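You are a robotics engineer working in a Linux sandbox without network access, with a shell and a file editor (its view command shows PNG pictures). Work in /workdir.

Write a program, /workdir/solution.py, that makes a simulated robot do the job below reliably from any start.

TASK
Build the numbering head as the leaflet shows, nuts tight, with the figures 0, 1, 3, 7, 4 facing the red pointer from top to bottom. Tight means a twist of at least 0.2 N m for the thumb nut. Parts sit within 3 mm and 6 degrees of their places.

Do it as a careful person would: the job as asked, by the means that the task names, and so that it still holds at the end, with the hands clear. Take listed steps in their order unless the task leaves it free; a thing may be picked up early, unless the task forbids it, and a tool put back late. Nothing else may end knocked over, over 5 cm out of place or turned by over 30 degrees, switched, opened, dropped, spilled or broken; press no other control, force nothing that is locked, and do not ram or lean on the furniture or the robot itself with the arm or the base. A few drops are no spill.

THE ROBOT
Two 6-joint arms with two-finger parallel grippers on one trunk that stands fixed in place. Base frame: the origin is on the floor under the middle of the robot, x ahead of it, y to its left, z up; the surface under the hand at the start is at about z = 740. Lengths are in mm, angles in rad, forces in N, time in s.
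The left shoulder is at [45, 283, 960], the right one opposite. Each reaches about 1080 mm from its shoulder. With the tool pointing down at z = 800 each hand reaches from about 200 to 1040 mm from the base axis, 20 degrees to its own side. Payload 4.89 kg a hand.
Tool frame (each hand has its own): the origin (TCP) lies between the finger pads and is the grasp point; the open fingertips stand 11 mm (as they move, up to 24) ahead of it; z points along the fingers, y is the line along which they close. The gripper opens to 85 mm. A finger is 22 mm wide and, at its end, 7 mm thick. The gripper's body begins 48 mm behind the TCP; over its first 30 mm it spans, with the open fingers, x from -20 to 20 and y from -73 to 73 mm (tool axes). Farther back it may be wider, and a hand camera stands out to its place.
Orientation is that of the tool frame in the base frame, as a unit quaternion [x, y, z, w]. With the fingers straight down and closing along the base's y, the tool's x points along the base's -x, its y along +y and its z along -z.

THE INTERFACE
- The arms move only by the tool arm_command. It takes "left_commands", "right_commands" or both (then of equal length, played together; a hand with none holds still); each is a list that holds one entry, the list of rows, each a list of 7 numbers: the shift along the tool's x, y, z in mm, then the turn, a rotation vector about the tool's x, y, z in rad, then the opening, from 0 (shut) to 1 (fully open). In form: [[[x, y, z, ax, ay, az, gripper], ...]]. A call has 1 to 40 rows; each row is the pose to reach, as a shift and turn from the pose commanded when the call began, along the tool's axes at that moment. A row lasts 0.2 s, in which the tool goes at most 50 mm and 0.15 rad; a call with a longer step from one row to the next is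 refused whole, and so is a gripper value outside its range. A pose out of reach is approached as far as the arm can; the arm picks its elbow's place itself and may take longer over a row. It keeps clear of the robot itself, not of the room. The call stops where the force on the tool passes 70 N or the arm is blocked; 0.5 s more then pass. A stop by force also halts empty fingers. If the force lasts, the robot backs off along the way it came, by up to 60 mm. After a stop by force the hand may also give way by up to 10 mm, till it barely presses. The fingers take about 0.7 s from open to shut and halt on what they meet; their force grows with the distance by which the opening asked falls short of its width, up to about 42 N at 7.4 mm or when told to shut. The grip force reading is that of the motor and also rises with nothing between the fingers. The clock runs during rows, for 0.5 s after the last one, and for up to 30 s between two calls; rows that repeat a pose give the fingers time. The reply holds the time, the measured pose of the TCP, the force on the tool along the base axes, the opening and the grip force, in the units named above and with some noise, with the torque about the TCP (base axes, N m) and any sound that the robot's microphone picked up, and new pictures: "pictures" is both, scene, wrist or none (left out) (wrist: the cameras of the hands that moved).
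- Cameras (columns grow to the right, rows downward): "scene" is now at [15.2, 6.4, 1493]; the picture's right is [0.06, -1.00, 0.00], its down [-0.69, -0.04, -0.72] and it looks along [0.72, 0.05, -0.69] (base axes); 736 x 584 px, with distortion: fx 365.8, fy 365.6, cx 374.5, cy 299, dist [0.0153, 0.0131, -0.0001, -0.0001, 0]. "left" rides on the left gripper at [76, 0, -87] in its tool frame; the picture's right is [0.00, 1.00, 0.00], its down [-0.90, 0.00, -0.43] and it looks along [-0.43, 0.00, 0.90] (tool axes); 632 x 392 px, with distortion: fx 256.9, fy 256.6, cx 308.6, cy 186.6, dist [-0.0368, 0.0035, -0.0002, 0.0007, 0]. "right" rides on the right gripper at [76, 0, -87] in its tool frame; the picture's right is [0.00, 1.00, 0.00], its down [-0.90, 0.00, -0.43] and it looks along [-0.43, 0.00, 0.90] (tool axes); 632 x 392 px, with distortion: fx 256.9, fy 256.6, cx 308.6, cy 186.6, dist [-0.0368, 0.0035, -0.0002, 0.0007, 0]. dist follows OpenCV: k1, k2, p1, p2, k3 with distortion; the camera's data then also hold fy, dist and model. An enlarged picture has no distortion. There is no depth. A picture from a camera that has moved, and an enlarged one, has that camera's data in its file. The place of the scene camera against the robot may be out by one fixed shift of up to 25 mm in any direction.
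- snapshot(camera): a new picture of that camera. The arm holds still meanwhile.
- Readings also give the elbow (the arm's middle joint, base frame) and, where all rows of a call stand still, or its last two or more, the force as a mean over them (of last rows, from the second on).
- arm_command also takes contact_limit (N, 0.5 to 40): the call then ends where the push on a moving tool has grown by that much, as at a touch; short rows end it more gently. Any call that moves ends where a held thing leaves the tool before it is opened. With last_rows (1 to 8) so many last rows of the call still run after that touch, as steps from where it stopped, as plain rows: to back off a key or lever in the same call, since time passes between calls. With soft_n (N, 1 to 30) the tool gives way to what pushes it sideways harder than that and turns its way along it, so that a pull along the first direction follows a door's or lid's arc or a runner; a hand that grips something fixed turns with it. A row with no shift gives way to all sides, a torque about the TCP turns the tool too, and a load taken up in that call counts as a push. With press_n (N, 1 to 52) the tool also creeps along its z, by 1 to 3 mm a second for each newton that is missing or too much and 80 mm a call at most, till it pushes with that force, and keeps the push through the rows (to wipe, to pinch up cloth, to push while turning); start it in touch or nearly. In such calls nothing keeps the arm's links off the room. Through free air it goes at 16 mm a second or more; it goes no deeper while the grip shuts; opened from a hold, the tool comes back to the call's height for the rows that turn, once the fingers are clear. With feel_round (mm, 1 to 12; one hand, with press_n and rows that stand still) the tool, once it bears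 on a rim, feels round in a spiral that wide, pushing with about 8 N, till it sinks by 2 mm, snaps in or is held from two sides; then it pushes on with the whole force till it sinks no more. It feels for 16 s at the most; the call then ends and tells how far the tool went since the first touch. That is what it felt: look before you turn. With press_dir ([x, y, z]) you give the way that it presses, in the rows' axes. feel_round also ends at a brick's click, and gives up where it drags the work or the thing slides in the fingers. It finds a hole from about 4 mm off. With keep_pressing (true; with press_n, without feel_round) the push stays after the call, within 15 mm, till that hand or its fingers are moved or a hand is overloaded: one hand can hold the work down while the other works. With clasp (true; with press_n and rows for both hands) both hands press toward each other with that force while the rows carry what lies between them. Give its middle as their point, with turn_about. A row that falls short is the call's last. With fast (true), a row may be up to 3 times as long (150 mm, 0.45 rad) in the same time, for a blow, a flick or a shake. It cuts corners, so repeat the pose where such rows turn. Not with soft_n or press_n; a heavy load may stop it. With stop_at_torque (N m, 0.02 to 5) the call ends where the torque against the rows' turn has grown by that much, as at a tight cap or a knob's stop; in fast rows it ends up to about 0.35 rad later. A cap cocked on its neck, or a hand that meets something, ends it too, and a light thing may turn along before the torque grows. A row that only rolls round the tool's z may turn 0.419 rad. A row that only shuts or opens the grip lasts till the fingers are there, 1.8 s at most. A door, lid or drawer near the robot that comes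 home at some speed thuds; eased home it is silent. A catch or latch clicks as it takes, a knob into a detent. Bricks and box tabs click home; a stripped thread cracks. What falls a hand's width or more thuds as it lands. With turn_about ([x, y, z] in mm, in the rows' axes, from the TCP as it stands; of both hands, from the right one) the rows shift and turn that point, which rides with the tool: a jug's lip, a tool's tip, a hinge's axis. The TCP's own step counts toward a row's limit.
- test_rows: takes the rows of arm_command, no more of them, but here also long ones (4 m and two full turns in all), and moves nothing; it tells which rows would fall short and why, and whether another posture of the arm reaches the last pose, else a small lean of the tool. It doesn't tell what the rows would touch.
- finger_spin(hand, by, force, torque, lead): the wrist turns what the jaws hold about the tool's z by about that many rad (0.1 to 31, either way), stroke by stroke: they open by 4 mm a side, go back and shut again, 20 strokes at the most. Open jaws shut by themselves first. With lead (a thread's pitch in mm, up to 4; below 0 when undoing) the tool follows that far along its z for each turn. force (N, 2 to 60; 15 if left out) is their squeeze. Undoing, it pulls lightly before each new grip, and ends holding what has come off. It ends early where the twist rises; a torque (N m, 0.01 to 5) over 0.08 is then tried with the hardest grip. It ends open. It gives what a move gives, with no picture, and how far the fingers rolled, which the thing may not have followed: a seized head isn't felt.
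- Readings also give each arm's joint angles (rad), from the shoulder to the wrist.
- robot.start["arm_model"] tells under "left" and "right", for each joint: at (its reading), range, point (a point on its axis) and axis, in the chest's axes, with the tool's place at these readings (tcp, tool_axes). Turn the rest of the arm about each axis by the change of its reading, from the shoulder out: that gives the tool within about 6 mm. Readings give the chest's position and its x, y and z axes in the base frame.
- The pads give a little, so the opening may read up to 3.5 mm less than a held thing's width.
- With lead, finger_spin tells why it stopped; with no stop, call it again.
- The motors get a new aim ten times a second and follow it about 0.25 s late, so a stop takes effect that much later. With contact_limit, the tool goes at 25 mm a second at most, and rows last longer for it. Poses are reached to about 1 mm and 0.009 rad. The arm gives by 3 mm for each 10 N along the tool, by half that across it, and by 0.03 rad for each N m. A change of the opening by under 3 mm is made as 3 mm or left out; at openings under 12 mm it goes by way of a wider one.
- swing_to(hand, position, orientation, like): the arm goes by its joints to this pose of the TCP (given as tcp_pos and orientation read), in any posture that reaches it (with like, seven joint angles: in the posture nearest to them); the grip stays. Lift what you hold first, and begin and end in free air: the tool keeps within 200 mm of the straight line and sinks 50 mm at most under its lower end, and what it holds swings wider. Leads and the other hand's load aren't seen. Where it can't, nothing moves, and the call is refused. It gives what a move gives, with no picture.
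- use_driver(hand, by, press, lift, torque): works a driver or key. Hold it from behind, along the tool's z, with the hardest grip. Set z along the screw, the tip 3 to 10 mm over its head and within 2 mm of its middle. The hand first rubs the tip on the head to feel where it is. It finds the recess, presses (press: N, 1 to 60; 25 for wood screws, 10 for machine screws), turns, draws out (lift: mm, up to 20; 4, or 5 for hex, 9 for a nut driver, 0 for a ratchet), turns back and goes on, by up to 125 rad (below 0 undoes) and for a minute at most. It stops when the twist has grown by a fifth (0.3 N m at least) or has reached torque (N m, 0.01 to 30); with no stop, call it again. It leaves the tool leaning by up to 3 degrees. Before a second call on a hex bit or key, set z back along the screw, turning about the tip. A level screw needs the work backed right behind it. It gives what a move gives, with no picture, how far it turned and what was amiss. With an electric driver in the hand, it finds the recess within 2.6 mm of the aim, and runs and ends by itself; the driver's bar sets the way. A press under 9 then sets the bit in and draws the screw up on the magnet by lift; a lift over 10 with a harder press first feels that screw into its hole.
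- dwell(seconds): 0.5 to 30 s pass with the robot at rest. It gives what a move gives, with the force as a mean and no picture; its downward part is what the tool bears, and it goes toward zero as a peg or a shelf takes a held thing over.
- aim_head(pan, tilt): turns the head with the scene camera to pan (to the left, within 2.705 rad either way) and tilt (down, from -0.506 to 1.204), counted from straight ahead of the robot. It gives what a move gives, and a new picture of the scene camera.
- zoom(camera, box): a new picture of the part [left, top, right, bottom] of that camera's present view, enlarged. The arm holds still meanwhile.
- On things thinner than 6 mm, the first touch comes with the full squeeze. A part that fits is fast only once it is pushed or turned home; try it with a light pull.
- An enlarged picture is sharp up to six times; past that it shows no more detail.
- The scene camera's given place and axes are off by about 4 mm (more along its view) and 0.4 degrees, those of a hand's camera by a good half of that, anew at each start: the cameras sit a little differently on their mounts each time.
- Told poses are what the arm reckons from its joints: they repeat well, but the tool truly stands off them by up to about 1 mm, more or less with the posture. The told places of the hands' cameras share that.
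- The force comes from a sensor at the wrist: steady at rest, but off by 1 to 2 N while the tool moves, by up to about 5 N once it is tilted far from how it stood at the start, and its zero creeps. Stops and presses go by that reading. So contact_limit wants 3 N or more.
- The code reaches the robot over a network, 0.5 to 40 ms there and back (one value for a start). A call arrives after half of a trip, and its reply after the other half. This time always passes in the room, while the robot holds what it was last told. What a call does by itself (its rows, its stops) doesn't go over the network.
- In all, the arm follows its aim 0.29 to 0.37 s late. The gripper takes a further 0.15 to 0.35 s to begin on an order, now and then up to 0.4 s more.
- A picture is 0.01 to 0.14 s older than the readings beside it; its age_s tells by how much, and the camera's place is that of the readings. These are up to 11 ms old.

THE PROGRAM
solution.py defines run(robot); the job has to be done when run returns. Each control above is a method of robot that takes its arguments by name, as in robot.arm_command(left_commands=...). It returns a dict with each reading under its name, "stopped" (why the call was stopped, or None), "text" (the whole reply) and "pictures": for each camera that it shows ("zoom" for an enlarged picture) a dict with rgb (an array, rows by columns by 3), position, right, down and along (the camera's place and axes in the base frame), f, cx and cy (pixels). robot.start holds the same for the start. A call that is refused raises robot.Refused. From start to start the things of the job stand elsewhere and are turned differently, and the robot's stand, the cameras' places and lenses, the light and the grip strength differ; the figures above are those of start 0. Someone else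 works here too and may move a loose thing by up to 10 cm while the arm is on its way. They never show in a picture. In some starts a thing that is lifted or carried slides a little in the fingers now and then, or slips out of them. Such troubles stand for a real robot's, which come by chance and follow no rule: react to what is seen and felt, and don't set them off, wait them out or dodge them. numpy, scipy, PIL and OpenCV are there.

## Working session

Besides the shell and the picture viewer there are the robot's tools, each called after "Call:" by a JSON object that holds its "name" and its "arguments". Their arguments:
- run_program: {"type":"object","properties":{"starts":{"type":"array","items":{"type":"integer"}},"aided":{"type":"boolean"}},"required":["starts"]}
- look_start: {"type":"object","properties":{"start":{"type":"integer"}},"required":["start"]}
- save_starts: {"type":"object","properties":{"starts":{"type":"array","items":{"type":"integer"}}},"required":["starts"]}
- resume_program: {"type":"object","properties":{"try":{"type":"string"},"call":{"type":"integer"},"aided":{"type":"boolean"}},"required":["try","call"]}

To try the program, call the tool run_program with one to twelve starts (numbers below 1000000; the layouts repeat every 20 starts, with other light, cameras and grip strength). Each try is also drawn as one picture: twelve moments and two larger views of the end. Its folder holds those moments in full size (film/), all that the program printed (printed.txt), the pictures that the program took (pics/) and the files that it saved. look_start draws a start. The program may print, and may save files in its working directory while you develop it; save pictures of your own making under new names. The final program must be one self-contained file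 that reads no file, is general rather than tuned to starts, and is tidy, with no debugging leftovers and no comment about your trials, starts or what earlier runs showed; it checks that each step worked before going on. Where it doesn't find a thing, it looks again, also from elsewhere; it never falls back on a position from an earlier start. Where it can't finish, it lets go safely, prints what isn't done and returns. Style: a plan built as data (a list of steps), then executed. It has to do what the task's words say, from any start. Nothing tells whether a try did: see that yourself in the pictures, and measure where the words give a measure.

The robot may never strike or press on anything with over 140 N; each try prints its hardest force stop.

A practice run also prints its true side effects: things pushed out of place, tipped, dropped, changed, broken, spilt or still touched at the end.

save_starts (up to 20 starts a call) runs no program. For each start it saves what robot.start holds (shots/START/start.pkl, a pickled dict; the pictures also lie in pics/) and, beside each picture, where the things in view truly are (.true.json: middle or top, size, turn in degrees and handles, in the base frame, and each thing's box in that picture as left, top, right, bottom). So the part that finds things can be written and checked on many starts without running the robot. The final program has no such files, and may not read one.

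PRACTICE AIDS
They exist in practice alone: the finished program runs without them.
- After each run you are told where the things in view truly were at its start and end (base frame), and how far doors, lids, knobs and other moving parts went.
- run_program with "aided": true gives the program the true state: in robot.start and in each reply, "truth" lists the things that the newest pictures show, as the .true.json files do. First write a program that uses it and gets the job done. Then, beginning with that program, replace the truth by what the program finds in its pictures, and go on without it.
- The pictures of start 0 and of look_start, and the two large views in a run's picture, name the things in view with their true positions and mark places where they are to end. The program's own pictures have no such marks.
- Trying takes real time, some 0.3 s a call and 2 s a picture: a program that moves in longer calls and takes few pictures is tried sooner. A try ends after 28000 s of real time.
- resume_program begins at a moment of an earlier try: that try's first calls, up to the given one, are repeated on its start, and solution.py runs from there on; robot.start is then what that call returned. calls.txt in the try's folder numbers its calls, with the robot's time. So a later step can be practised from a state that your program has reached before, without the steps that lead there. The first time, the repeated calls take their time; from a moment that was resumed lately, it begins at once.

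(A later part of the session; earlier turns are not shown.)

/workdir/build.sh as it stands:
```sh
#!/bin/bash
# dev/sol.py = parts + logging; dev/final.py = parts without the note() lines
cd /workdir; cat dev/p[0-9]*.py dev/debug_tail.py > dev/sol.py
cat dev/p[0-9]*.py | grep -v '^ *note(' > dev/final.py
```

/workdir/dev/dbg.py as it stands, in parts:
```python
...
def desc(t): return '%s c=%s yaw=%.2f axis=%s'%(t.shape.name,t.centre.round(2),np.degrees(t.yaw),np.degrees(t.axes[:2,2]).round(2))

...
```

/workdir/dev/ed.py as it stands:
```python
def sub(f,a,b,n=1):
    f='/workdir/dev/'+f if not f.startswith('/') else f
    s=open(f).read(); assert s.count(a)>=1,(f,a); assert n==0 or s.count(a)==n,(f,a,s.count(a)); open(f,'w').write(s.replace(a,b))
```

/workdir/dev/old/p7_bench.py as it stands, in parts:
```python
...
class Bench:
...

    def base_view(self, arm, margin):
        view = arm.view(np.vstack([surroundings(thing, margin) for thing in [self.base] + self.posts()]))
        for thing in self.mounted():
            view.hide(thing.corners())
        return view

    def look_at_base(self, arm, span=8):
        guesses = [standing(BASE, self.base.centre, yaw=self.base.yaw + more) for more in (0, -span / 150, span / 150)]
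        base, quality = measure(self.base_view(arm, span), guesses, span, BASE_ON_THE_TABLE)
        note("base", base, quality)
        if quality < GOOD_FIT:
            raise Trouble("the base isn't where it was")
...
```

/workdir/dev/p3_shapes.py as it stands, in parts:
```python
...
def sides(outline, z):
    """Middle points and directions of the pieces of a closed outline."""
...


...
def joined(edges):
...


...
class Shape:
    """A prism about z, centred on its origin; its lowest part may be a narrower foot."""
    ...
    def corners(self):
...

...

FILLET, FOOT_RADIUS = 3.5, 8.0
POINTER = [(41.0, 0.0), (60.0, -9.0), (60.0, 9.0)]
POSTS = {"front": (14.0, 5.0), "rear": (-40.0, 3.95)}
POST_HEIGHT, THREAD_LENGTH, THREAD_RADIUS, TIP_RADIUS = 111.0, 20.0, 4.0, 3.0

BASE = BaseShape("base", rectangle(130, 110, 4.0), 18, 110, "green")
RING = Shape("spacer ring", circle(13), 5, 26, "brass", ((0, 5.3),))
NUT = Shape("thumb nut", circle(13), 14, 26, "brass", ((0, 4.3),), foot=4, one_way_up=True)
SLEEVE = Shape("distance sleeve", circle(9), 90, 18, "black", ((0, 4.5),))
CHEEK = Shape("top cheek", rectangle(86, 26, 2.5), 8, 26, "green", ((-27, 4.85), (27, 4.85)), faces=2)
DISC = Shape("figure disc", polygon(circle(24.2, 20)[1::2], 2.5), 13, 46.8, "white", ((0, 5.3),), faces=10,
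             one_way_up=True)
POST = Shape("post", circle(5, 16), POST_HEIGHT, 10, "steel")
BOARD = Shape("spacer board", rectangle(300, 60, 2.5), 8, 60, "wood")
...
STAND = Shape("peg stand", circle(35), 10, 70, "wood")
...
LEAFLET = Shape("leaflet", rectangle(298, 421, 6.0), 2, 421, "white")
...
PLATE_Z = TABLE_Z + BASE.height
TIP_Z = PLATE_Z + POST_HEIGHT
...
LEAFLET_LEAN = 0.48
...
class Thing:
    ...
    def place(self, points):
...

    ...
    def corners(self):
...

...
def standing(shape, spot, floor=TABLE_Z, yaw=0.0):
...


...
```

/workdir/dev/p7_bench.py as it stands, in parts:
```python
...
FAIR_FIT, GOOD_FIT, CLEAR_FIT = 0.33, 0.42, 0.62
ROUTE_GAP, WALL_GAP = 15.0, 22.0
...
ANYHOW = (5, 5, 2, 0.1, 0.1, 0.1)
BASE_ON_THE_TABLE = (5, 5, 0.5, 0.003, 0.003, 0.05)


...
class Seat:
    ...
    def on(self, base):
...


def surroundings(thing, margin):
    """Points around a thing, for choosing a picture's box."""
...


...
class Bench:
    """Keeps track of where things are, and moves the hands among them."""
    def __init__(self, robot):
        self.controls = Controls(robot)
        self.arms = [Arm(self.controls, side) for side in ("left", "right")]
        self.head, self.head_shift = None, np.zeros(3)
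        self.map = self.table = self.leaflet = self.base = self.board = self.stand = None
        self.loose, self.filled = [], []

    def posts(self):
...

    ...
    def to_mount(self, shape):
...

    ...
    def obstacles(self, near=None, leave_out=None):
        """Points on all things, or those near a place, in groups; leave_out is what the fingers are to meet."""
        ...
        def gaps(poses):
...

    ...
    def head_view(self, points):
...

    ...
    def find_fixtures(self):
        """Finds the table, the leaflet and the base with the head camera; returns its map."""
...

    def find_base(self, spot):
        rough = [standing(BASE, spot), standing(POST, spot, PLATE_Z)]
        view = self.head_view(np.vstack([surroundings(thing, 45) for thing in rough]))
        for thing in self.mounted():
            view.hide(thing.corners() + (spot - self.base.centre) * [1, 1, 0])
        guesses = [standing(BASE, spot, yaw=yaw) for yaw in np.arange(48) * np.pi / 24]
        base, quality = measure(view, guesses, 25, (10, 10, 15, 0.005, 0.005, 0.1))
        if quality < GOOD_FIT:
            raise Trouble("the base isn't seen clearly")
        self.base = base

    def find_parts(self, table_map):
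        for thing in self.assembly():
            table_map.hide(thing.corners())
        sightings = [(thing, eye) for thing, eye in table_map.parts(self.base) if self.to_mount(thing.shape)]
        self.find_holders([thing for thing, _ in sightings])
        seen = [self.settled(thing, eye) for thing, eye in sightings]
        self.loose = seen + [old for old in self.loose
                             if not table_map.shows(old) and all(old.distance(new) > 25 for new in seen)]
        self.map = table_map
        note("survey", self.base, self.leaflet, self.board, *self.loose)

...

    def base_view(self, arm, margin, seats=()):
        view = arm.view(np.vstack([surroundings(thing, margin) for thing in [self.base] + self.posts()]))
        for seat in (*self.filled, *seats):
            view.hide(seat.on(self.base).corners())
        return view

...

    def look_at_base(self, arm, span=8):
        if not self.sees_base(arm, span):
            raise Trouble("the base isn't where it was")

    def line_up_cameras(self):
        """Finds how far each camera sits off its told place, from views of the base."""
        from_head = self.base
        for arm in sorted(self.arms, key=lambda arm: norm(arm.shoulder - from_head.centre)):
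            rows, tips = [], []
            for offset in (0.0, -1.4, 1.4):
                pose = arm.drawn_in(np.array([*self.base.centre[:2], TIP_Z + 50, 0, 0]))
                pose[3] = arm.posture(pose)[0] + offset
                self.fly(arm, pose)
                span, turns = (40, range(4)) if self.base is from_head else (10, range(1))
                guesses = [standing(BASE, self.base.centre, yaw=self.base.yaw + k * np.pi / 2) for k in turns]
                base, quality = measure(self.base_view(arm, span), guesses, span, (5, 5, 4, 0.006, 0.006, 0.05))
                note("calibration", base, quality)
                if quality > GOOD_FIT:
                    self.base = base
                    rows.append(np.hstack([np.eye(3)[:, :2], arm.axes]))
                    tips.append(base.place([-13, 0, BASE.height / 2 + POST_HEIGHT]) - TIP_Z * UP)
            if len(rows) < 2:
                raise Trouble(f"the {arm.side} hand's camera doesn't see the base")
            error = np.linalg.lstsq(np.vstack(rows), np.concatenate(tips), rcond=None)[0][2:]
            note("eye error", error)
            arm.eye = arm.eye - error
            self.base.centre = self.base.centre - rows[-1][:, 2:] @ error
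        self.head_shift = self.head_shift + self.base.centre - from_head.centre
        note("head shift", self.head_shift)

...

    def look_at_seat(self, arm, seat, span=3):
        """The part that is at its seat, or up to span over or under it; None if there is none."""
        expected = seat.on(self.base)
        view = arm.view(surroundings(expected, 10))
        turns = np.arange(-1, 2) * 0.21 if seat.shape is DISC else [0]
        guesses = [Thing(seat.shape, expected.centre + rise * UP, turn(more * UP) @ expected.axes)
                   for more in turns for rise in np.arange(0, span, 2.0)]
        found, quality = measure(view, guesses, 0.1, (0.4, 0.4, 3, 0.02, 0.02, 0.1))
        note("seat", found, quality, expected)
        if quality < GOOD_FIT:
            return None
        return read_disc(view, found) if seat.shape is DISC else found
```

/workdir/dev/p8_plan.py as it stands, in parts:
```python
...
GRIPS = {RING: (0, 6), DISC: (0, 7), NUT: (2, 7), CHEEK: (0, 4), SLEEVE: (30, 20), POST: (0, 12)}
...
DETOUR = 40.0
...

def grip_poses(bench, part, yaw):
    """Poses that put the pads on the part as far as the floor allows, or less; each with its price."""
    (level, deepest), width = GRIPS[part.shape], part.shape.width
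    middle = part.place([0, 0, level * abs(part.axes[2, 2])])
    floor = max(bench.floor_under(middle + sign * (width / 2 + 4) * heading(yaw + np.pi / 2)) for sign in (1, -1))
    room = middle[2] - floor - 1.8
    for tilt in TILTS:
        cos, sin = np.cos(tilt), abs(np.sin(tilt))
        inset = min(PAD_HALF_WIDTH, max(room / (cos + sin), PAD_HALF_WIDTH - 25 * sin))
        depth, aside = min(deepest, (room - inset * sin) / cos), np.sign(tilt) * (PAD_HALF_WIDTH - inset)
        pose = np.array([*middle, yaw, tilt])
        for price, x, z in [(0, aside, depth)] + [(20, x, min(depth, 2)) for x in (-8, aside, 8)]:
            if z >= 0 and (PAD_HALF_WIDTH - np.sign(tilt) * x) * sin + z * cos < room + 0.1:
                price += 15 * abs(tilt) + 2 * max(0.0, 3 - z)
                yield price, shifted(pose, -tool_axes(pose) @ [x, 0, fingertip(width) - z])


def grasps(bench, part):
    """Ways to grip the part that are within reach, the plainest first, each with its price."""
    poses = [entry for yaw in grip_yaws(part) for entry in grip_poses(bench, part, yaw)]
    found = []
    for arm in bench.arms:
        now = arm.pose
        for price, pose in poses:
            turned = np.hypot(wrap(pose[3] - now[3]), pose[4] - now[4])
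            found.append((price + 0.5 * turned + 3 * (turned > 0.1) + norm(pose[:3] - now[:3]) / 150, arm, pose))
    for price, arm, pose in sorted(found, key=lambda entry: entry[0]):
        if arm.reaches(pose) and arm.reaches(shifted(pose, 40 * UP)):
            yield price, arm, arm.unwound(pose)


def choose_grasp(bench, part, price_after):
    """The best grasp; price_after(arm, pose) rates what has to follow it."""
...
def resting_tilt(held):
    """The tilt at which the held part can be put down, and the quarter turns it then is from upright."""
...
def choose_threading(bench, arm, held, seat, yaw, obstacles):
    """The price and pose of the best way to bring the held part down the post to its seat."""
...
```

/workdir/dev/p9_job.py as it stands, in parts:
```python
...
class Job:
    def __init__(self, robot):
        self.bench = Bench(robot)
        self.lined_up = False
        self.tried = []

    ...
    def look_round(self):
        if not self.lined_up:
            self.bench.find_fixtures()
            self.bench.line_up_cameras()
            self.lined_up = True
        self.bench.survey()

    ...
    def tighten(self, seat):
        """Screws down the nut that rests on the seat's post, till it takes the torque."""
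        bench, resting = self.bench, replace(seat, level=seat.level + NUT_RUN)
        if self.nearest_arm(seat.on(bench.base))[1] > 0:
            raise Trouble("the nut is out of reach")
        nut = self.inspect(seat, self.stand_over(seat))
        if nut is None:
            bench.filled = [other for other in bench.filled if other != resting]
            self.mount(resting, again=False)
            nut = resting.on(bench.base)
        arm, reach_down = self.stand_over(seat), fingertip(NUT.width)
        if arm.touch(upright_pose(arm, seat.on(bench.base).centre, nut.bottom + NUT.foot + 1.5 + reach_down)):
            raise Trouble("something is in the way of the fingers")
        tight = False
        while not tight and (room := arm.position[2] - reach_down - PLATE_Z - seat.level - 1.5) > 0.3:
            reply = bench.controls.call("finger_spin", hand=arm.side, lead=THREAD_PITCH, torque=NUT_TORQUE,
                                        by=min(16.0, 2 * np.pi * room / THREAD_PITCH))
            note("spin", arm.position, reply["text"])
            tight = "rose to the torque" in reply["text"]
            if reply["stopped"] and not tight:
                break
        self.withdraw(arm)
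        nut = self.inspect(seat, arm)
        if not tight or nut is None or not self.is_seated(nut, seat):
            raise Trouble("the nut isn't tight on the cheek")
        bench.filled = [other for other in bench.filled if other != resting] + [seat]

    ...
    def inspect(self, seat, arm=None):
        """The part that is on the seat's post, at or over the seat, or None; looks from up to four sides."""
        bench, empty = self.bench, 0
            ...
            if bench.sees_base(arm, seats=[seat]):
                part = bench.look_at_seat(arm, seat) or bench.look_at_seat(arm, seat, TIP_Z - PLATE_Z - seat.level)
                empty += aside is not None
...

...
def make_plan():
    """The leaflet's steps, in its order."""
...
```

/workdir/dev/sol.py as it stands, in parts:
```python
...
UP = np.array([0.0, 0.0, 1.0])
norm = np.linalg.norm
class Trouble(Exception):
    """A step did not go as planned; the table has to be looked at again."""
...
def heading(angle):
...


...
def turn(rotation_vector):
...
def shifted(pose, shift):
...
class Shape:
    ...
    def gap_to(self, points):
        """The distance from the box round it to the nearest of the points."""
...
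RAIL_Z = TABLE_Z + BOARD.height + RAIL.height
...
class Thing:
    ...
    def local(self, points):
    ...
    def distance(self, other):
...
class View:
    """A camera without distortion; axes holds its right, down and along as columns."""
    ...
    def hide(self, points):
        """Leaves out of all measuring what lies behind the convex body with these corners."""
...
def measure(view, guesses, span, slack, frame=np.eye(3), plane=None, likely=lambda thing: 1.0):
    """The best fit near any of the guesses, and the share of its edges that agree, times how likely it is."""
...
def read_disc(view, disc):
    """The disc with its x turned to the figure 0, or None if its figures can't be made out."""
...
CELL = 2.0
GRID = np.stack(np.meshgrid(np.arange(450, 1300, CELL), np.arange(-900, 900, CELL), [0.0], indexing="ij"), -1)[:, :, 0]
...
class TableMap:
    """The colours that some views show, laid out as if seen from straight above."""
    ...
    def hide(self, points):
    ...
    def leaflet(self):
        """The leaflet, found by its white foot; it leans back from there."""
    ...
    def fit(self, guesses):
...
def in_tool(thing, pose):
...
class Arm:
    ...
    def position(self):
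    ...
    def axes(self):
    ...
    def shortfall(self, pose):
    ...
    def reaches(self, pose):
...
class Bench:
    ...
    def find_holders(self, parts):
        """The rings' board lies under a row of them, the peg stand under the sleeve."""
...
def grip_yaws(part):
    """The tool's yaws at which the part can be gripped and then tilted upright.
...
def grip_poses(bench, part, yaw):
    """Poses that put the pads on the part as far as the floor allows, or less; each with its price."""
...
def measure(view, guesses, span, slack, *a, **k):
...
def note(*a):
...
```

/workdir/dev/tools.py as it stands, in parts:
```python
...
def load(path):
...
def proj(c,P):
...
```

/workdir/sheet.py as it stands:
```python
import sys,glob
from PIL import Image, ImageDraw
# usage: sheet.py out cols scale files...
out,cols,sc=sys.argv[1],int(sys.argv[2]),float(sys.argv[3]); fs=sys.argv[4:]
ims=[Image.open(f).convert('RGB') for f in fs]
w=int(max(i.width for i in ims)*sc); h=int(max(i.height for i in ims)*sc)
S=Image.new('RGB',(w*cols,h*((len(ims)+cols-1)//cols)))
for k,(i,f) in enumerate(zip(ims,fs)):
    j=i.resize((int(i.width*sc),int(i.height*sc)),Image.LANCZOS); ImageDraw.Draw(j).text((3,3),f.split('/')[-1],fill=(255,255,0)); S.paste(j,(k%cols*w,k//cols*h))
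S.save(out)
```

```bash
cd /workdir; grep -E " base base" runs/017_start54/log.txt | tail -24| cut -c1-100; ls runs/017_start54/fit_*base* | tail -22 | head -9 | xargs python3 sheet.py /tmp/a.png 3 1
```

```text
200 t375 base base[741.4   32.85 749.08] y31.8 a[0.1 0. ] 0.85
213 t404 base base[741.08  33.34 748.87] y31.4 a[-0.1 -0.2] 0.89
220 t412 base base[741.16  33.51 748.98] y31.5 a[-0.1 -0.3] 0.77
231 t428 base base[740.85  33.24 748.74] y31.4 a[ 0.  -0.2] 0.85
238 t438 base base[741.04  33.29 749.04] y31.5 a[ 0.  -0.3] 0.80
251 t462 base base[741.25  33.4  748.92] y31.7 a[0.1 0.1] 0.77
258 t470 base base[741.28  33.22 748.96] y31.7 a[ 0.1 -0.1] 0.84
269 t486 base base[741.04  32.92 748.91] y31.7 a[0.2 0. ] 0.86
276 t492 base base[741.28  33.41 748.83] y31.6 a[ 0.  -0.1] 0.84
281 t504 base base[745.12  31.44 749.02] y31.6 a[ 0. -0.] 0.76
289 t627 base base[741.08  32.55 748.94] y31.3 a[0.2 0.2] 0.90
299 t645 base base[743.62  33.95 748.92] y31.4 a[-0. -0.] 0.79
305 t701 base base[740.37  32.86 748.57] y31.2 a[0.3 0.1] 0.90
315 t722 base base[743.43  33.7  748.87] y31.3 a[-0. -0.] 0.79
320 t726 base base[741.58  33.44 748.82] y31.2 a[-0.2 -0.1] 0.84
327 t747 base base[742.65  32.57 747.53] y31.3 a[-0.2  0.2] 0.76
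338 t764 base base[740.97  32.49 748.97] y31.4 a[0.1 0.3] 0.88
347 t775 base base[741.66  31.77 748.59] y31.6 a[0.1 0. ] 0.79
350 t778 base base[743.16  30.92 748.26] y31.4 a[0.  0.1] 0.77
357 t953 base base[743.66  31.59 748.43] y31.3 a[0.  0.1] 0.80
362 t957 base base[742.45  34.12 748.81] y31.3 a[-0. -0.] 0.81
371 t974 base base[743.92  31.03 748.33] y31.3 a[0.  0.1] 0.80
376 t979 base base[741.97  33.91 748.71] y31.4 a[-0. -0.] 0.80
383 t1004 base base[742.08  32.68 747.73] y31.4 a[0.  0.1] 0.80
```

View /tmp/a.png

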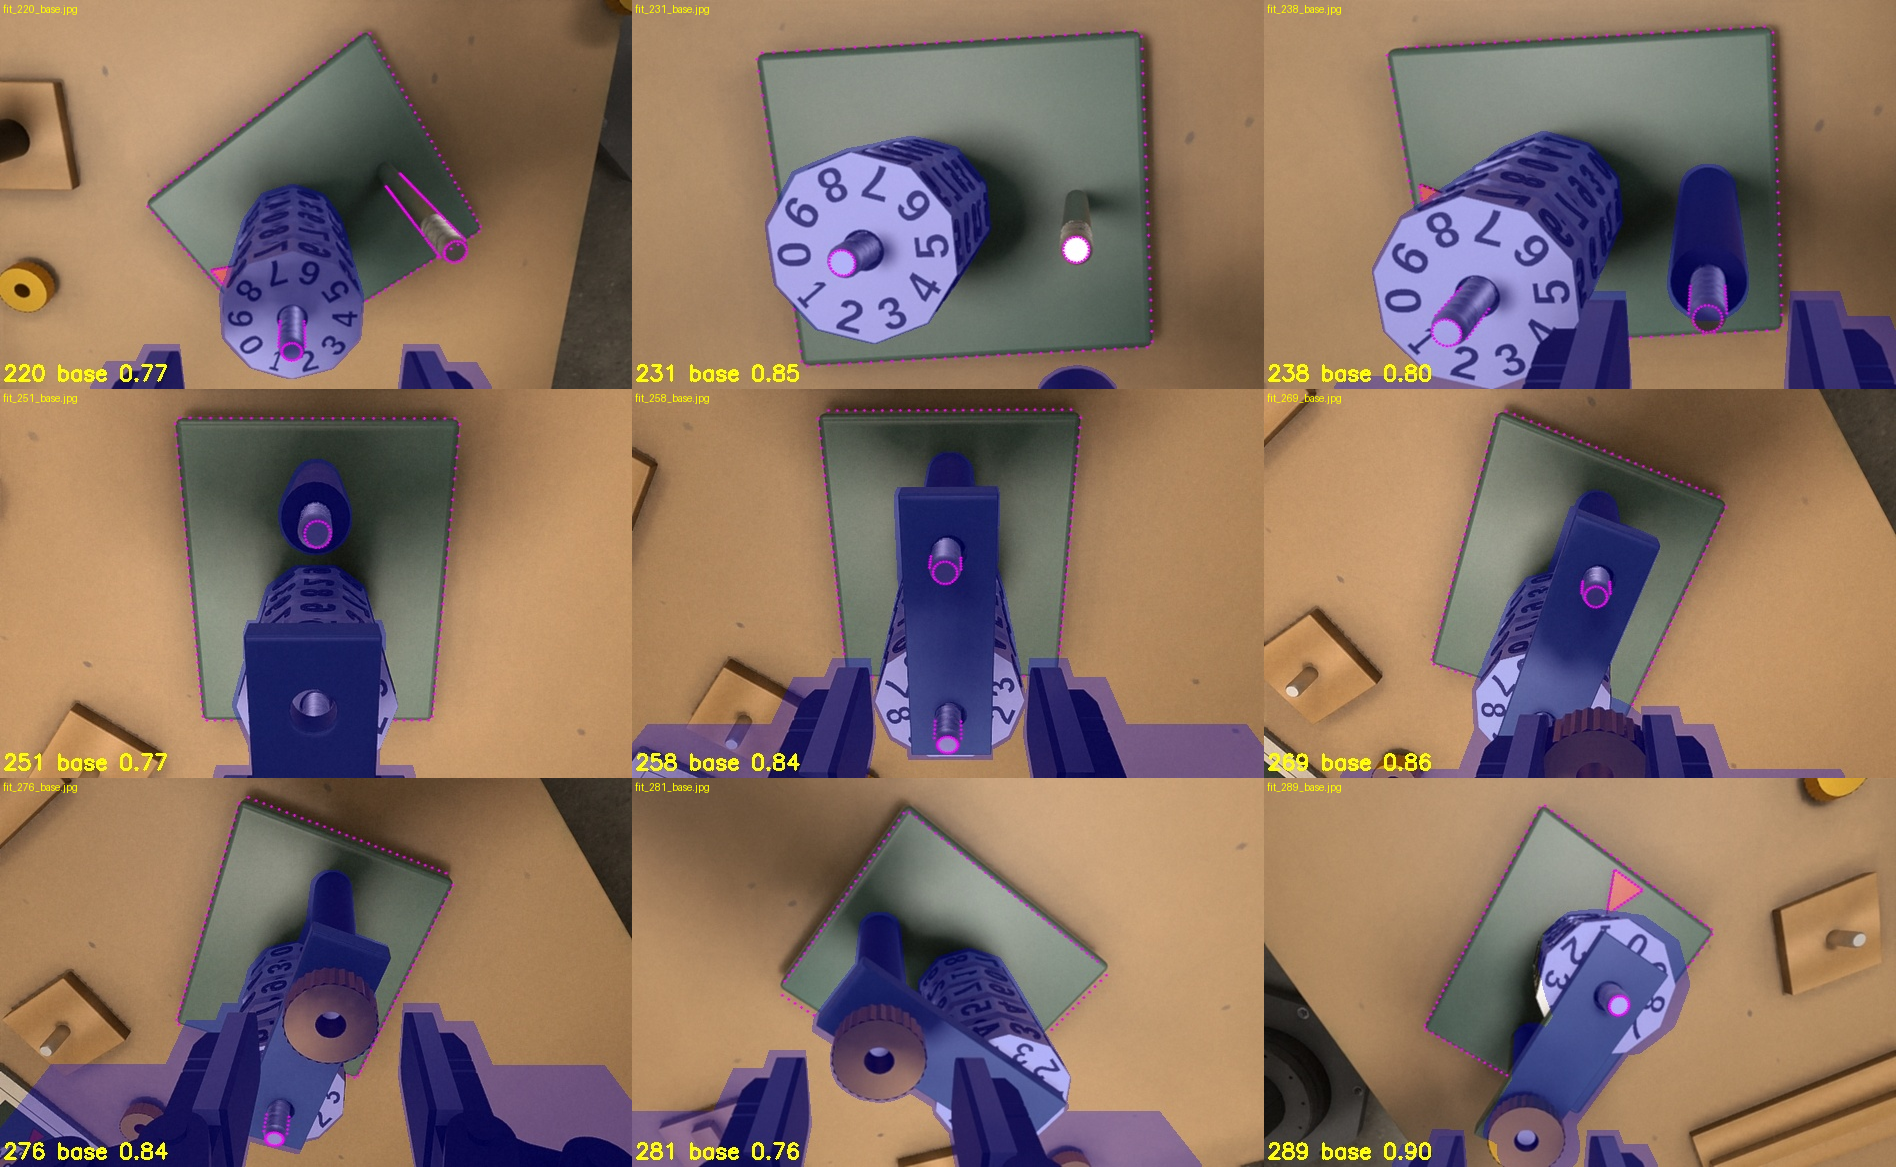

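```bash
cd /workdir; python3 - <<'EOF'
import sys; sys.path.insert(0,'dev')
from ed import sub
f='p3_shapes.py'
sub(f,'''FILLET, FOOT_RADIUS = 3.5, 8.0
''','''class StackedShape(BaseShape):
    """The base with the cheek on top of the stack."""

    def edges(self, eye):
        rim = sides(CHEEK.outline[::2] + [MIDWAY, 0], self.height / 2 + SLEEVE.height + CHEEK.height - 0.5)
        return joined([super().edges(eye), rim])


FILLET, FOOT_RADIUS = 3.5, 8.0
''')
sub(f,'''POST_HEIGHT, THREAD''','''MIDWAY = -13.0
POST_HEIGHT, THREAD''')
sub(f,'''RING = Shape("spacer''','''STACKED_BASE = StackedShape("base", BASE.outline, BASE.height, BASE.width, BASE.colour)
RING = Shape("spacer''')
f='p7_bench.py'
sub(f,"base.place([-13, 0, BASE","base.place([MIDWAY, 0, BASE")
s=open('dev/'+f).read()
a=s.index("    def find_base(self, spot):"); b=s.index("    def find_parts(self")
s=s[:a]+'''    def fit_base(self, view, spot, yaws, span, rise, seats=()):
        """The base near the spot, about rise at most off its height; a part may be at each of the seats."""
        guesses = [standing(BASE if self.to_mount(CHEEK) else STACKED_BASE, spot, yaw=yaw) for yaw in yaws]
        for seat in (*self.filled, *seats):
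            view.hide(seat.on(guesses[0]).corners() - UP)
        base, quality = measure(view, guesses, span, (5, 5, rise / 8, 0.003, 0.003, 0.05),
                                likely=lambda base: np.exp(-((base.centre - guesses[0].centre)[2] / rise) ** 2))
        note("base", base, quality)
        return base if quality > GOOD_FIT else None

    def find_base(self, spot):
        rough = [standing(BASE, spot), standing(POST, spot, PLATE_Z)]
        view = self.head_view(np.vstack([surroundings(thing, 45) for thing in rough]))
        base = self.lined_up and self.fit_base(view, self.base.centre, [self.base.yaw], 6, 4)
        if not base:
            view.cover[:] = 0
            yaws = np.arange(48) * np.pi / 24 + (self.base.yaw if self.base else 0)
            base = self.fit_base(view, spot, yaws, 25, 6 if self.lined_up else 120)
        if not base:
            raise Trouble("the base isn't seen clearly")
        self.base = base

'''+s[b:]
a=s.index("    def base_view(self"); b=s.index("    def look_at_base(self")
s=s[:a]+'''    def base_view(self, arm, margin):
        return arm.view(np.vstack([surroundings(thing, margin) for thing in [self.base] + self.posts()]))

    def sees_base(self, arm, span=8, seats=()):
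        """Measures the base anew; tells whether it is near where it was."""
        yaws = self.base.yaw + np.array([0, -span, span]) / 150
        base = self.fit_base(self.base_view(arm, span), self.base.centre, yaws, span, 4, seats)
        self.base = base or self.base
        return base is not None

'''+s[b:]
a=s.index("    def look_at_seat(self")
s=s[:a]+'''    def look_at_seat(self, arm, seat):
        """The part that is at its seat or held up over it; None if there is none."""
        expected, fits = seat.on(self.base), []
        turns = np.arange(-1, 2) * 0.21 if seat.shape is DISC else [0]
        for span in (3, TIP_Z + 2 - expected.bottom):
            guesses = [Thing(seat.shape, expected.centre + rise * UP, turn(more * UP) @ expected.axes)
                       for rise in np.arange(0, span, 2.0) for more in turns]
            view = arm.view(np.vstack([surroundings(guess, 10) for guess in (guesses[0], guesses[-1])]))
            fits.append((*measure(view, guesses, 0.1, (0.6, 0.6, 3, 0.02, 0.02, 0.1)), view))
            note("seat", *fits[-1][:2], expected)
            if fits[-1][1] > CLEAR_FIT:
                break
        found, quality, view = max(fits, key=lambda fit: fit[1])
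        if quality < GOOD_FIT:
            return None
        return read_disc(view, found) if seat.shape is DISC else found


'''
open('dev/'+f,'w').write(s)
sub(f,"BASE_ON_THE_TABLE = (5, 5, 0.5, 0.003, 0.003, 0.05)\n","")
sub(f,'''                guesses = [standing(BASE, self.base.centre, yaw=self.base.yaw + k * np.pi / 2) for k in turns]
                base, quality = measure(self.base_view(arm, span), guesses, span, (5, 5, 4, 0.006, 0.006, 0.05))
                note("calibration", base, quality)
                if quality > GOOD_FIT:
''','''                base = self.fit_base(self.base_view(arm, span), self.base.centre, self.base.yaw + turns, span, 30)
                if base:
''')
sub(f,"span, turns = (40, range(4)) if self.base is from_head else (10, range(1))","span, turns = (40, np.arange(4) * np.pi / 2) if self.base is from_head else (10, np.zeros(1))")
sub(f,'''        note("head shift"''','''        self.lined_up = True
        note("head shift"''')
sub(f,"self.head, self.head_shift = None, np.zeros(3)","self.head, self.head_shift, self.lined_up = None, np.zeros(3), False")
f='p9_job.py'
sub(f,'''        self.lined_up = False
''','')
sub(f,'''        if not self.lined_up:
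            self.bench.find_fixtures()
            self.bench.line_up_cameras()
            self.lined_up = True
''','''        if not self.bench.lined_up:
            self.bench.find_fixtures()
            self.bench.line_up_cameras()
''')
sub(f,"part = bench.look_at_seat(arm, seat) or bench.look_at_seat(arm, seat, TIP_Z - PLATE_Z - seat.level)","part = bench.look_at_seat(arm, seat)")
sub(f,'''        tight = False
        while not tight and (room := arm.position[2] - reach_down - PLATE_Z - seat.level - 1.5) > 0.3:
            reply''','''        tight = False
        for _ in range(6):
            room = arm.position[2] - reach_down - PLATE_Z - seat.level - 1.5
            if tight or room < 0.3:
                break
            reply''')
sub(f,'''            if reply["stopped"] and not tight:
                break
''','''            if reply["stopped"] and "strokes slip" not in reply["text"]:
                break
''')
EOF
./build.sh; grep survey runs/017_start58/log.txt | head -1 | sed 's/\] y/]y/g' | tr ']' '\n' | grep -E "cheek|sleeve|leaflet" ; 
cat >> dev/dbg.py <<'EOF'

class FakeRobot:
    Refused=Exception
    def __init__(s,n): s.start=pickle.load(open('/workdir/shots/%d/start.pkl'%n,'rb'))
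NAMES=dict(disc=DISC,ring=RING,nut=NUT,sleeve=SLEEVE,cheek=CHEEK,base=BASE,board=BOARD)
def bench_from(run,layout,which=0,ends=(700,-700)):
    l=[l for l in open(run+'/log.txt') if ' survey ' in l][which]
    b=Bench(FakeRobot(layout))
    for name,c,y in re.findall(r'(\w+)\[([^\]]*)\] y(-?[\d.]+)',l):
        c=np.array(c.split(),float); ax=turn(np.radians(float(y))*UP)
        if name=='leaflet': b.leaflet=Thing(LEAFLET,c,ax@turn([0, LEAFLET_LEAN - np.pi / 2, 0]))
        elif name=='base': b.base=Thing(BASE,c,ax)
        elif name=='board': b.board=Thing(BOARD,c,ax)
        else:
            b.loose.append(Thing(NAMES[name],c,ax))
            if name=='sleeve': b.stand=standing(STAND,c)
    b.table=(GRID[...,1]<ends[0])&(GRID[...,1]>ends[1])&(GRID[...,0]>630)&(GRID[...,0]<1190)
    for a,e in zip(b.arms,ends): a.bound=abs(e)-WALL_GAP
    return b
sol.note=lambda *a:None
EOF
cat > /tmp/w.py <<'EOF'
import sys; sys.path.insert(0,'/workdir/dev')
from dbg import *
b=bench_from('/workdir/runs/017_start58',18,0,(540,-650))
b.filled=[s.seat for s in make_plan()[2:13]]
b.loose=[t for t in b.loose if t.shape in (NUT,CHEEK)]
part=[t for t in b.loose if t.shape is CHEEK][0]; print(desc(part),desc(b.leaflet), b.leaflet.corners()[:,0].min())
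obs=b.obstacles(part.centre,leave_out=part); print([(len(o),o.mean(0).round()) for o in obs])
for yaw in grip_yaws(part):
  for price,pose in grip_poses(b,part,yaw):
    if price<20:
      for arm in b.arms:
        if arm.shortfall(pose)<20: print(arm.side,pose.round(2),round(arm.shortfall(pose)),round(arm.shortfall(shifted(pose,40*UP))),arm.reaches(pose),arm.gaps(pose,obs,36).round(0),arm.gaps(shifted(pose,40*UP),obs,36).round(0))
EOF
cd /tmp; python3 /tmp/w.py
```

```text
 leaflet[1070.81  -40.    872.16
 sleeve[ 934.78 -193.55  795.  
 cheek[ 927.63 -123.38  744.01
top cheek c=[ 927.63 -123.38  744.01] yaw=14.40 axis=[0. 0.] leaflet c=[1070.81  -40.    872.16] yaw=0.00 axis=[-50.82   0.  ] 1001.1179079215397
[(645, array([1079.,  -55.,  891.])), (537, array([ 805., -151.,  766.])), (286, array([ 935., -193.,  749.])), (33, array([ 935., -194.,  760.])), (1791, array([ 774., -155.,  811.]))]
right [ 927.63 -123.38  765.33    0.25    0.  ] 2 6 False [39. 51. 68.  2. 19. 14.] [79. 69. 80. 34. 39. 23.]
right [ 927.98 -123.29  766.76    0.25    0.16] -35 -32 True [37. 53. 61.  3. 19.  0.] [77. 68. 82. 34. 39.  7.]
right [ 928.08 -123.26  767.57    0.25    0.31] -69 -68 True [34. 51. 44.  3. 19.  0.] [74. 67. 80. 34. 39.  0.]
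right [ 926.08 -123.78  767.76    0.25    0.47] -100 -100 True [30. 51. 25.  3. 18.  0.] [70. 68. 65. 34. 39.  0.]
right [ 922.52 -124.69  767.3     0.25    0.63] -127 -129 True [26. 53.  5.  3. 19.  0.] [66. 70. 45. 34. 38.  0.]
left [ 919.05 -125.58  766.21    0.25    0.79] 15 12 False [12. 55.  0.  3. 19.  0.] [52. 73. 24. 34. 38.  0.]
right [ 919.05 -125.58  766.21    0.25    0.79] -145 -149 True [12. 55.  0.  3. 19.  0.] [52. 73. 24. 34. 38.  0.]
left [ 919.05 -125.58  766.21    3.39   -0.79] 15 12 False [21. 55.  7.  3. 19.  0.] [61. 73. 47. 34. 38.  0.]
right [ 919.05 -125.58  766.21    3.39   -0.79] -145 -149 False [21. 55.  7.  3. 19.  0.] [61. 73. 47. 34. 38.  0.]
right [ 922.52 -124.69  767.3     3.39   -0.63] -127 -129 False [26. 53. 23.  3. 19.  0.] [66. 70. 63. 34. 38.  0.]
right [ 926.08 -123.78  767.76    3.39   -0.47] -100 -100 False [30. 51. 38.  3. 18.  0.] [70. 68. 75. 34. 39. 11.]
right [ 928.08 -123.26  767.57    3.39   -0.31] -69 -68 False [34. 51. 52.  3. 19. 16.] [74. 67. 80. 34. 39. 29.]
right [ 927.98 -123.29  766.76    3.39   -0.16] -35 -32 False [37. 42. 65.  3. 19. 35.] [77. 60. 82. 34. 39. 42.]
right [ 927.63 -123.38  765.33    3.39    0.  ] 2 6 False [39. 24. 68.  2. 19. 49.] [79. 41. 80. 34. 39. 54.]
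```

```bash
cd /workdir; python3 -c "
import pickle
s=pickle.load(open('shots/18/start.pkl','rb'))
for side in ('left','right'): print(s['arm_model'][side]['range'],s['arm_model'][side]['at'])
"; grep -h "joints allow" -r runs/003_start0/printed.txt runs/006*/printed.txt runs/007*/printed.txt | head -3; grep -n "joints allow" -r runs/*/log.txt runs/*/printed.txt | head -3; python3 -c "
import pickle
s=pickle.load(open('/workdir/shots/18/start.pkl','rb')); print(s['text'][:2500])"
```

```text
[[-2.96706, 2.96706], [-1.65806, 1.95477], [0.0, 0.0], [0.03491, 2.86234], [-1.15192, 4.76475], [-2.96706, 2.96706], [-3.05433, 3.05433]] [0.25168, 0.10297, 0.0, 1.67569, 1.77954, 1.56992, 0.25133]
[[-2.96706, 2.96706], [-1.65806, 1.95477], [0.0, 0.0], [0.03491, 2.86234], [-1.15192, 4.76475], [-2.96706, 2.96706], [-3.05433, 3.05433]] [0.07784, -0.06562, 0.0, 1.87431, 1.80938, 1.57045, 0.07784]
['t: 34.3', "right joints allow a turn about the tool's z of: [2.967, -3.142]", 'the right tool went since the first touch: [-1.5, -0.4, -47.4]', 'stopped in row 2 (right hand): it sank and bears again, or is held from two sides; the commanded pose is now the measured one']
['t: 36.5', "right joints allow a turn about the tool's z of: [2.967, -3.142]"]
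['t: 61.8', "left joints allow a turn about the tool's z of: [3.665, -2.269]"]
runs/004_start0/printed.txt:20:right joints allow a turn about the tool's z of: [2.793, -3.142]
runs/006_start0/printed.txt:13:['t: 34.3', "right joints allow a turn about the tool's z of: [2.967, -3.142]", 'the right tool went since the first touch: [-1.5, -0.4, -47.4]', 'stopped in row 2 (right hand): it sank and bears again, or is held from two sides; the commanded pose is now the measured one']
runs/006_start0/printed.txt:15:['t: 36.5', "right joints allow a turn about the tool's z of: [2.967, -3.142]"]
t: 0.0
left_tcp_pos: [537.3, 158.6, 1059.8]
left_orientation: [0.0, 1.0, -0.001, 0.0]
left_ft_force: [0.0, 0.0, 0.0]
left_wrist_torque: [0.0, 0.0, 0.0]
left_opening: 85.3
left_gripper_force: 0.1
left_joint angles: [0.251, 0.103, 0.0, 1.676, 1.78, 1.569, 0.251]
left_elbow: [101.1, 402.0, 1383.0]
right_tcp_pos: [501.4, -251.1, 1049.6]
right_orientation: [0.0, 1.0, 0.0, 0.0]
right_ft_force: [0.0, 0.0, 0.0]
right_wrist_torque: [0.0, 0.0, 0.0]
right_opening: 85.3
right_gripper_force: 0.0
right_joint angles: [0.079, -0.066, 0.0, 1.874, 1.81, 1.571, 0.079]
right_elbow: [32.1, -415.1, 1384.0]
chest position: [0.1, 0.1, 960.0]
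chest axes: [[1.0, 0.0, 0.0], [0.0, 1.0, 0.0], [0.0, 0.0, 1.0]]
head pan, tilt: [-0.192, 0.607]
```

```bash
cd /workdir; python3 - <<'EOF'
import sys; sys.path.insert(0,'dev')
from ed import sub
f='p8_plan.py'
sub(f,'''def grip_poses(bench, part, yaw):
    """Poses that put the pads on the part as far as the floor allows, or less; each with its price."""
    (level, deepest), width = GRIPS[part.shape], part.shape.width
    middle = part.place([0, 0, level * abs(part.axes[2, 2])])
''','''def grip_poses(bench, part, yaw, off_centre):
    """Poses that put the pads on the part as far as the floor allows, or less; each with its price."""
    (level, deepest), width = GRIPS[part.shape], part.shape.width
    middle = part.place([off_centre, 0, level * abs(part.axes[2, 2])])
''')
sub(f,"price += 15 * abs(tilt) + 2 * max(0.0, 3 - z)","price += 15 * abs(tilt) + 2 * max(0.0, 3 - z) + 0.4 * abs(off_centre)")
sub(f,'''    poses = [entry for yaw in grip_yaws(part) for entry in grip_poses(bench, part, yaw)]
''','''    places = (0, -15, 15, -30, 30) if part.shape is CHEEK else (0,)
    poses = [entry for yaw in grip_yaws(part) for place in places for entry in grip_poses(bench, part, yaw, place)]
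''')
EOF
./build.sh; cat > dev/offline.py <<'EOF'
"""Plans every step on all layouts from the truth; prints grasps that are indirect or missing."""
import sys; sys.path.insert(0,'/workdir/dev')
from dbg import *
KIND={'spacer ring':RING,'figure disc':DISC,'thumb nut':NUT,'distance sleeve':SLEEVE,'top cheek':CHEEK}
def truth(n):
    seen={}
    for m in [k for k in (n,n+20,n+40,n+1000) if glob.glob('/workdir/shots/%d'%k)]:
        for f in glob.glob('/workdir/shots/%d/pics/*.true.json'%m):
            for t in json.load(open(f))['things']: seen[(t['name'],round(t['centre'][0]/10),round(t['centre'][1]/10))]=t
    return list(seen.values())
def layout(n):
    b=Bench(FakeRobot(n)); T=truth(n)
    for t in T:
        c=np.array(t['centre']); yaw=np.radians(t['yaw']-90)
        if t['name'] in KIND:
            sh=KIND[t['name']]
            if any(norm(o.centre-c)<12 for o in b.loose): continue
            b.loose.append(standing(sh,c,{RING:RAIL_Z,SLEEVE:750}.get(sh,740),yaw))
        elif 'base' in t['name']: b.base=standing(BASE,c,yaw=yaw)
    b.find_holders(b.loose)
    c=load('/workdir/shots/%d/pics/000_scene.png'%n)
    D=[t for t in json.load(open('/workdir/shots/%d/pics/000_scene.true.json'%n))['things']]
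    from scipy.optimize import least_squares
    e=least_squares(lambda e:np.concatenate([proj(c,np.array(t['centre'])-e)-[(t['box'][0]+t['box'][2])/2,(t['box'][1]+t['box'][3])/2] for t in D if t['name'] in('figure disc','thumb nut','spacer ring')]+[e*0.03]),np.zeros(3),loss='soft_l1').x
    c['rgb']=cv2.undistort(c['rgb'],np.array([[c['f'],0,c['cx']],[0,c['f'],c['cy']],[0,0,1]]),np.array(c['dist']))
    m=TableMap([View(c,c['position']+e)]); b.table=m.table
    try: b.leaflet=m.leaflet()
    except Trouble: print('no leaflet'); b.leaflet=Thing(LEAFLET,np.array([1500,0,872.]))
    for a in b.arms: a.bound=np.max(a.sign*GRID[b.table][:,1])-WALL_GAP
    return b
def plan_part(b,part,seat):
    round_base=b.obstacles(b.base.centre,leave_out=part)
    def price_after(arm,pose):
        held=in_tool(part,pose); q=resting_tilt(held)[1]
        if q or (part.shape is DISC and part.lean>1): return DETOUR*(1+2*q)
        return min(DETOUR,choose_threading(b,arm,held,seat,pose[3],round_base)[0])
    return choose_grasp(b,part,price_after)
if __name__=='__main__':
  for n in map(int,sys.argv[1:]):
    b=layout(n); out=[]
    for step in make_plan():
        s=step.seat
        if step.action!='mount': continue
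        P=[t for t in b.loose if t.shape is s.shape]
        if not P: out.append('?'); b.filled.append(s); continue
        part=min(P,key=lambda t:(t.distance(b.base)>90,t.centre[0]))
        try: g=plan_part(b,part,s); out.append('%s%.0f%s'%(g.arm.side[0].upper(),np.degrees(g.pose[4]),'' if g.direct else '*'))
        except Trouble as t: out.append('NONE(%s)'%s.shape.name)
        b.loose.remove(part); b.filled.append(s)
    print(n,[round(a.bound) for a in b.arms],b.leaflet.centre[:2].round(),' '.join(out),flush=True)
EOF
cd /tmp; (python3 /workdir/dev/offline.py 0 1 2 3 4 5 6 7 8 9 > /tmp/o1.txt 2>&1 &) ; python3 /workdir/dev/offline.py 10 11 12 13 14 15 16 17 18 19 > /tmp/o2.txt 2>&1; sleep 20; cat /tmp/o1.txt /tmp/o2.txt
```

```text
0 [632, 522] [1007.   53.] R0 L36 R0 L-9 R0 L0 R18 L0 R27 L0 R0 L0 R0 R0
Traceback (most recent call last):
  File "/workdir/dev/offline.py", line 40, in <module>
    b=layout(n); out=[]
  File "/workdir/dev/offline.py", line 24, in layout
    e=least_squares(lambda e:np.concatenate([proj(c,np.array(t['centre'])-e)-[(t['box'][0]+t['box'][2])/2,(t['box'][1]+t['box'][3])/2] for t in D if t['name'] in('figure disc','thumb nut','spacer ring')]+[e*0.03]),np.zeros(3),loss='soft_l1').x
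      ~~~~~~~~~~~~~^^^^^^^^^^^^^^^^^^^^^^^^^^^^^^^^^^^^^^^^^^^^^^^^^^^^^^^^^^^^^^^^^^^^^^^^^^^^^^^^^^^^^^^^^^^^^^^^^^^^^^^^^^^^^^^^^^^^^^^^^^^^^^^^^^^^^^^^^^^^^^^^^^^^^^^^^^^^^^^^^^^^^^^^^^^^^^^^^^^^^^^^^^^^^^^^^^^^^^^^^^^^^^^^^^^^^^^^^^^^^^
  File "/workdir/dev/offline.py", line 24, in <lambda>
    e=least_squares(lambda e:np.concatenate([proj(c,np.array(t['centre'])-e)-[(t['box'][0]+t['box'][2])/2,(t['box'][1]+t['box'][3])/2] for t in D if t['name'] in('figure disc','thumb nut','spacer ring')]+[e*0.03]),np.zeros(3),loss='soft_l1').x
                                                                               ~^^^^^^^
KeyError: 'box'
10 [670, 470] [1067.  119.] R0 L36 R0 L9 R0 L-9 R0 L0 R18 L0 R9 L0 R0 R18
11 [676, 468] [1065.  121.] R0 L-36 R0 L9 R0 L-9 R9 L0 R18 L0 L18 R0 R0 R18
12 [670, 472] [1025.  136.] R0 L9 R0 L-9 R0 L0 R0 L0 R0 L0 L0 L0 R9 R36
13 [628, 516] [1065.   91.] R9 L36 R9 L9 R9 L-9 R9 L0 R9 L0 R0 R0 R0 R45
14 [726, 424] [1023.  144.] R0 L36 R0 L9 R9 L-9 R18 L0 R36 L0 L9 R0 L0 L9
15 [522, 622] [1021.  -76.] R0 L-36 R0 L-9 R0 L0 R0 L0 R9 R0 R0 R0 R0 R36
16 [574, 566] [1015.   -8.] R0 L36 R0 L9 R0 L0 R0 L0 R0 L0 R9 R0 R0 R36
17 [620, 520] [1019.   89.] R0 L-36 R0 L-9 R0 L-9 R0 L0 R9 L0 R9 R0 R0 R0
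Traceback (most recent call last):
  File "/workdir/dev/offline.py", line 40, in <module>
    b=layout(n); out=[]
  File "/workdir/dev/offline.py", line 24, in layout
    e=least_squares(lambda e:np.concatenate([proj(c,np.array(t['centre'])-e)-[(t['box'][0]+t['box'][2])/2,(t['box'][1]+t['box'][3])/2] for t in D if t['name'] in('figure disc','thumb nut','spacer ring')]+[e*0.03]),np.zeros(3),loss='soft_l1').x
      ~~~~~~~~~~~~~^^^^^^^^^^^^^^^^^^^^^^^^^^^^^^^^^^^^^^^^^^^^^^^^^^^^^^^^^^^^^^^^^^^^^^^^^^^^^^^^^^^^^^^^^^^^^^^^^^^^^^^^^^^^^^^^^^^^^^^^^^^^^^^^^^^^^^^^^^^^^^^^^^^^^^^^^^^^^^^^^^^^^^^^^^^^^^^^^^^^^^^^^^^^^^^^^^^^^^^^^^^^^^^^^^^^^^^^^^^^^^
  File "/workdir/dev/offline.py", line 24, in <lambda>
    e=least_squares(lambda e:np.concatenate([proj(c,np.array(t['centre'])-e)-[(t['box'][0]+t['box'][2])/2,(t['box'][1]+t['box'][3])/2] for t in D if t['name'] in('figure disc','thumb nut','spacer ring')]+[e*0.03]),np.zeros(3),loss='soft_l1').x
                                                                               ~^^^^^^^
KeyError: 'box'
```

```bash
cd /workdir; sed -i "s/for t in D if t\['name'\] in(/for t in D if 'box' in t and t['name'] in(/" dev/offline.py; cat > dev/mc.py <<'EOF'
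"""Moves the next part at random, as a disturbance would, and sees whether it can still be taken."""
from offline import *
rng=np.random.default_rng(int(sys.argv[1])); N=F=I=0
for n in map(int,sys.argv[2:]):
    b=layout(n); out=[]
    for step in make_plan():
        s=step.seat
        if step.action!='mount': continue
        P=[t for t in b.loose if t.shape is s.shape]
        if not P: b.filled.append(s); continue
        part=min(P,key=lambda t:(t.distance(b.base)>90,t.centre[0]))
        try: g=plan_part(b,part,s); out.append('%s%.0f%s'%(g.arm.side[0].upper(),np.degrees(g.pose[4]),'' if g.direct else '*'))
        except Trouble as t: out.append('NONE(%s)'%s.shape.name)
        b.loose.remove(part); others=np.vstack(b.obstacles()); others=others[others[:,2]<790]
        for k in range({CHEEK:5,SLEEVE:2,NUT:3}.get(s.shape,1)):
            for _ in range(50):
                p=standing(s.shape,part.centre+rng.uniform(30,100)*heading(rng.uniform(0,7)),yaw=rng.uniform(0,7))
                cell=tuple(np.round((p.centre-GRID[0,0])[:2]/CELL).astype(int))
                if s.shape.gap_to(p.local(others)*[1,1,0])>6 and b.table[cell] and p.centre[0]<b.leaflet.centre[0]-70+1e3*(abs(p.centre[1]-b.leaflet.centre[1])>215): break
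            else: continue
            b.loose.append(p); N+=1
            try: I+=not plan_part(b,p,s).direct
            except Trouble: F+=1; print('   layout',n,'no grasp',desc(p),'gap',round(s.shape.gap_to(p.local(others)*[1,1,0])),'base',b.base.centre[:2],flush=True)
            b.loose.remove(p)
        b.filled.append(s)
    print(n,[round(a.bound) for a in b.arms],b.leaflet.centre[:2].round(),' '.join(out),'|',N,F,I,flush=True)
EOF
cd /workdir/dev; (timeout 550 python3 mc.py 1 0 1 2 3 4 5 6 7 8 9 > /tmp/o1.txt 2>&1 &) ; timeout 550 python3 mc.py 2 18 19 10 11 12 13 14 15 16 17 > /tmp/o2.txt 2>&1; sleep 15; cut -c1-200 /tmp/o1.txt /tmp/o2.txt
```

```text
   layout 0 no grasp spacer ring c=[1131.93 -269.82  742.5 ] yaw=113.05 axis=[0. 0.] gap 25 base [ 748. -120.]
0 [632, 522] [1007.   53.] R0 L36 R0 L-9 R0 L0 R18 L0 R27 L0 R0 L0 R0 R0 | 23 1 0
   layout 1 no grasp thumb nut c=[1111.48 -268.67  747.  ] yaw=9.07 axis=[0. 0.] gap 109 base [850. -42.]
1 [574, 566] [1045.   44.] R0 L36 R0 L9 R0 L9 R0 L9 R0 L-9 R9 R0 R18 R18 | 46 2 0
2 [522, 626] [999. -67.] R0 L36 R0 L-9 R0 L-9 R0 L9 R0 L-18 R0 R0 R0 R0 | 69 2 0
3 [672, 472] [1073.  193.] L9 L-9 R27 L-9 R27 L9 R27 L9 R27 L9* R18 L0 L0 R27 | 92 2 0
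4 [634, 522] [1063.   85.] R0 L-36 R0 L0 R0 L0 R9 L0 R18 L0 R0 R0 R0 R0 | 115 2 0
5 [520, 626] [1005.  -60.] R0 L-36 R0 L-9 R0 R-9 R0 L9 R0 L0 R0 R0 R9 R27 | 138 2 0
6 [618, 520] [1021.   32.] R0 L-36 R0 L9 R0 L9 R0 L-9 R0 L18* R0 L0 R0 R0 | 161 2 1
7 [678, 470] [1007.  138.] R9 L36 R9 L-9 R9 L9 R9 L0 R18 L0 L9 L0 L9 R9 | 184 2 1
8 [618, 522] [1015.   54.] R0 L36 R0 L-9 R0 L9 R9 L0 R36 L0 R9 L0 R9 R0 | 207 2 1
9 [720, 420] [1027.  126.] R0 L36 R0 L-9 R0 L-9 R9 L0 R36 L0 R0 R0 R0 R9 | 230 2 1
   layout 18 no grasp figure disc c=[1117.07  327.92  746.5 ] yaw=-122.54 axis=[0. 0.] gap 164 base [ 782. -159.]
18 [524, 626] [1071.  -44.] R0 L36 R0 L-9 R0 L-9 R0 R9 R0 L27 R0 R9 R0 R0 | 23 1 1
   layout 19 no grasp top cheek c=[ 951.36 -493.41  744.  ] yaw=42.48 axis=[0. 0.] gap 124 base [738. -29.]
19 [574, 568] [999.  -4.] R0 L-36 R0 L-9 R0 R-9 R0 L0 R9 L0 R0 R0 R0 R0 | 46 2 1
10 [670, 470] [1067.  119.] R0 L36 R0 L9 R0 L-9 R0 L0 R18 L0 R9 L0 R0 R18 | 69 2 1
11 [676, 468] [1065.  121.] R0 L-36 R0 L9 R0 L-9 R9 L0 R18 L0 L18 R0 R0 R18 | 92 2 1
   layout 12 no grasp thumb nut c=[1105.36 -181.71  747.  ] yaw=-65.14 axis=[0. 0.] gap 148 base [789.  65.]
12 [670, 472] [1025.  136.] R0 L9 R0 L-9 R0 L0 R0 L0 R0 L0 L0 L0 R9 R36 | 115 3 1
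   layout 13 no grasp thumb nut c=[1170.6  -163.47  747.  ] yaw=-155.81 axis=[0. 0.] gap 133 base [817.  73.]
   layout 13 no grasp thumb nut c=[1149.61 -133.92  747.  ] yaw=4.59 axis=[0. 0.] gap 110 base [817.  73.]
13 [628, 516] [1065.   91.] R9 L36 R9 L9 R9 L-9 R9 L0 R9 L0 R0 R0 R0 R45 | 138 5 1
   layout 14 no grasp spacer ring c=[1101.88  -93.97  742.5 ] yaw=114.90 axis=[0. 0.] gap 17 base [741.  33.]
   layout 14 no grasp top cheek c=[ 869.36 -373.9   744.  ] yaw=1.91 axis=[0. 0.] gap 194 base [741.  33.]
   layout 14 no grasp top cheek c=[ 849.58 -369.32  744.  ] yaw=30.83 axis=[0. 0.] gap 171 base [741.  33.]
14 [726, 424] [1023.  144.] R0 L36 R0 L9 R9 L-9 R18 L0 R36 L0 L9 R0 L0 L9 | 161 8 1
   layout 15 no grasp thumb nut c=[1150.13 -322.26  747.  ] yaw=-162.02 axis=[0. 0.] gap 125 base [738. -63.]
15 [522, 622] [1021.  -76.] R0 L-36 R0 L-9 R0 L0 R0 L0 R9 R0 R0 R0 R0 R36 | 184 9 1
16 [574, 566] [1015.   -8.] R0 L36 R0 L9 R0 L0 R0 L0 R0 L0 R9 R0 R0 R36 | 207 9 1
17 [620, 520] [1019.   89.] R0 L-36 R0 L-9 R0 L-9 R0 L0 R9 L0 R9 R0 R0 R0 | 230 9 1
```

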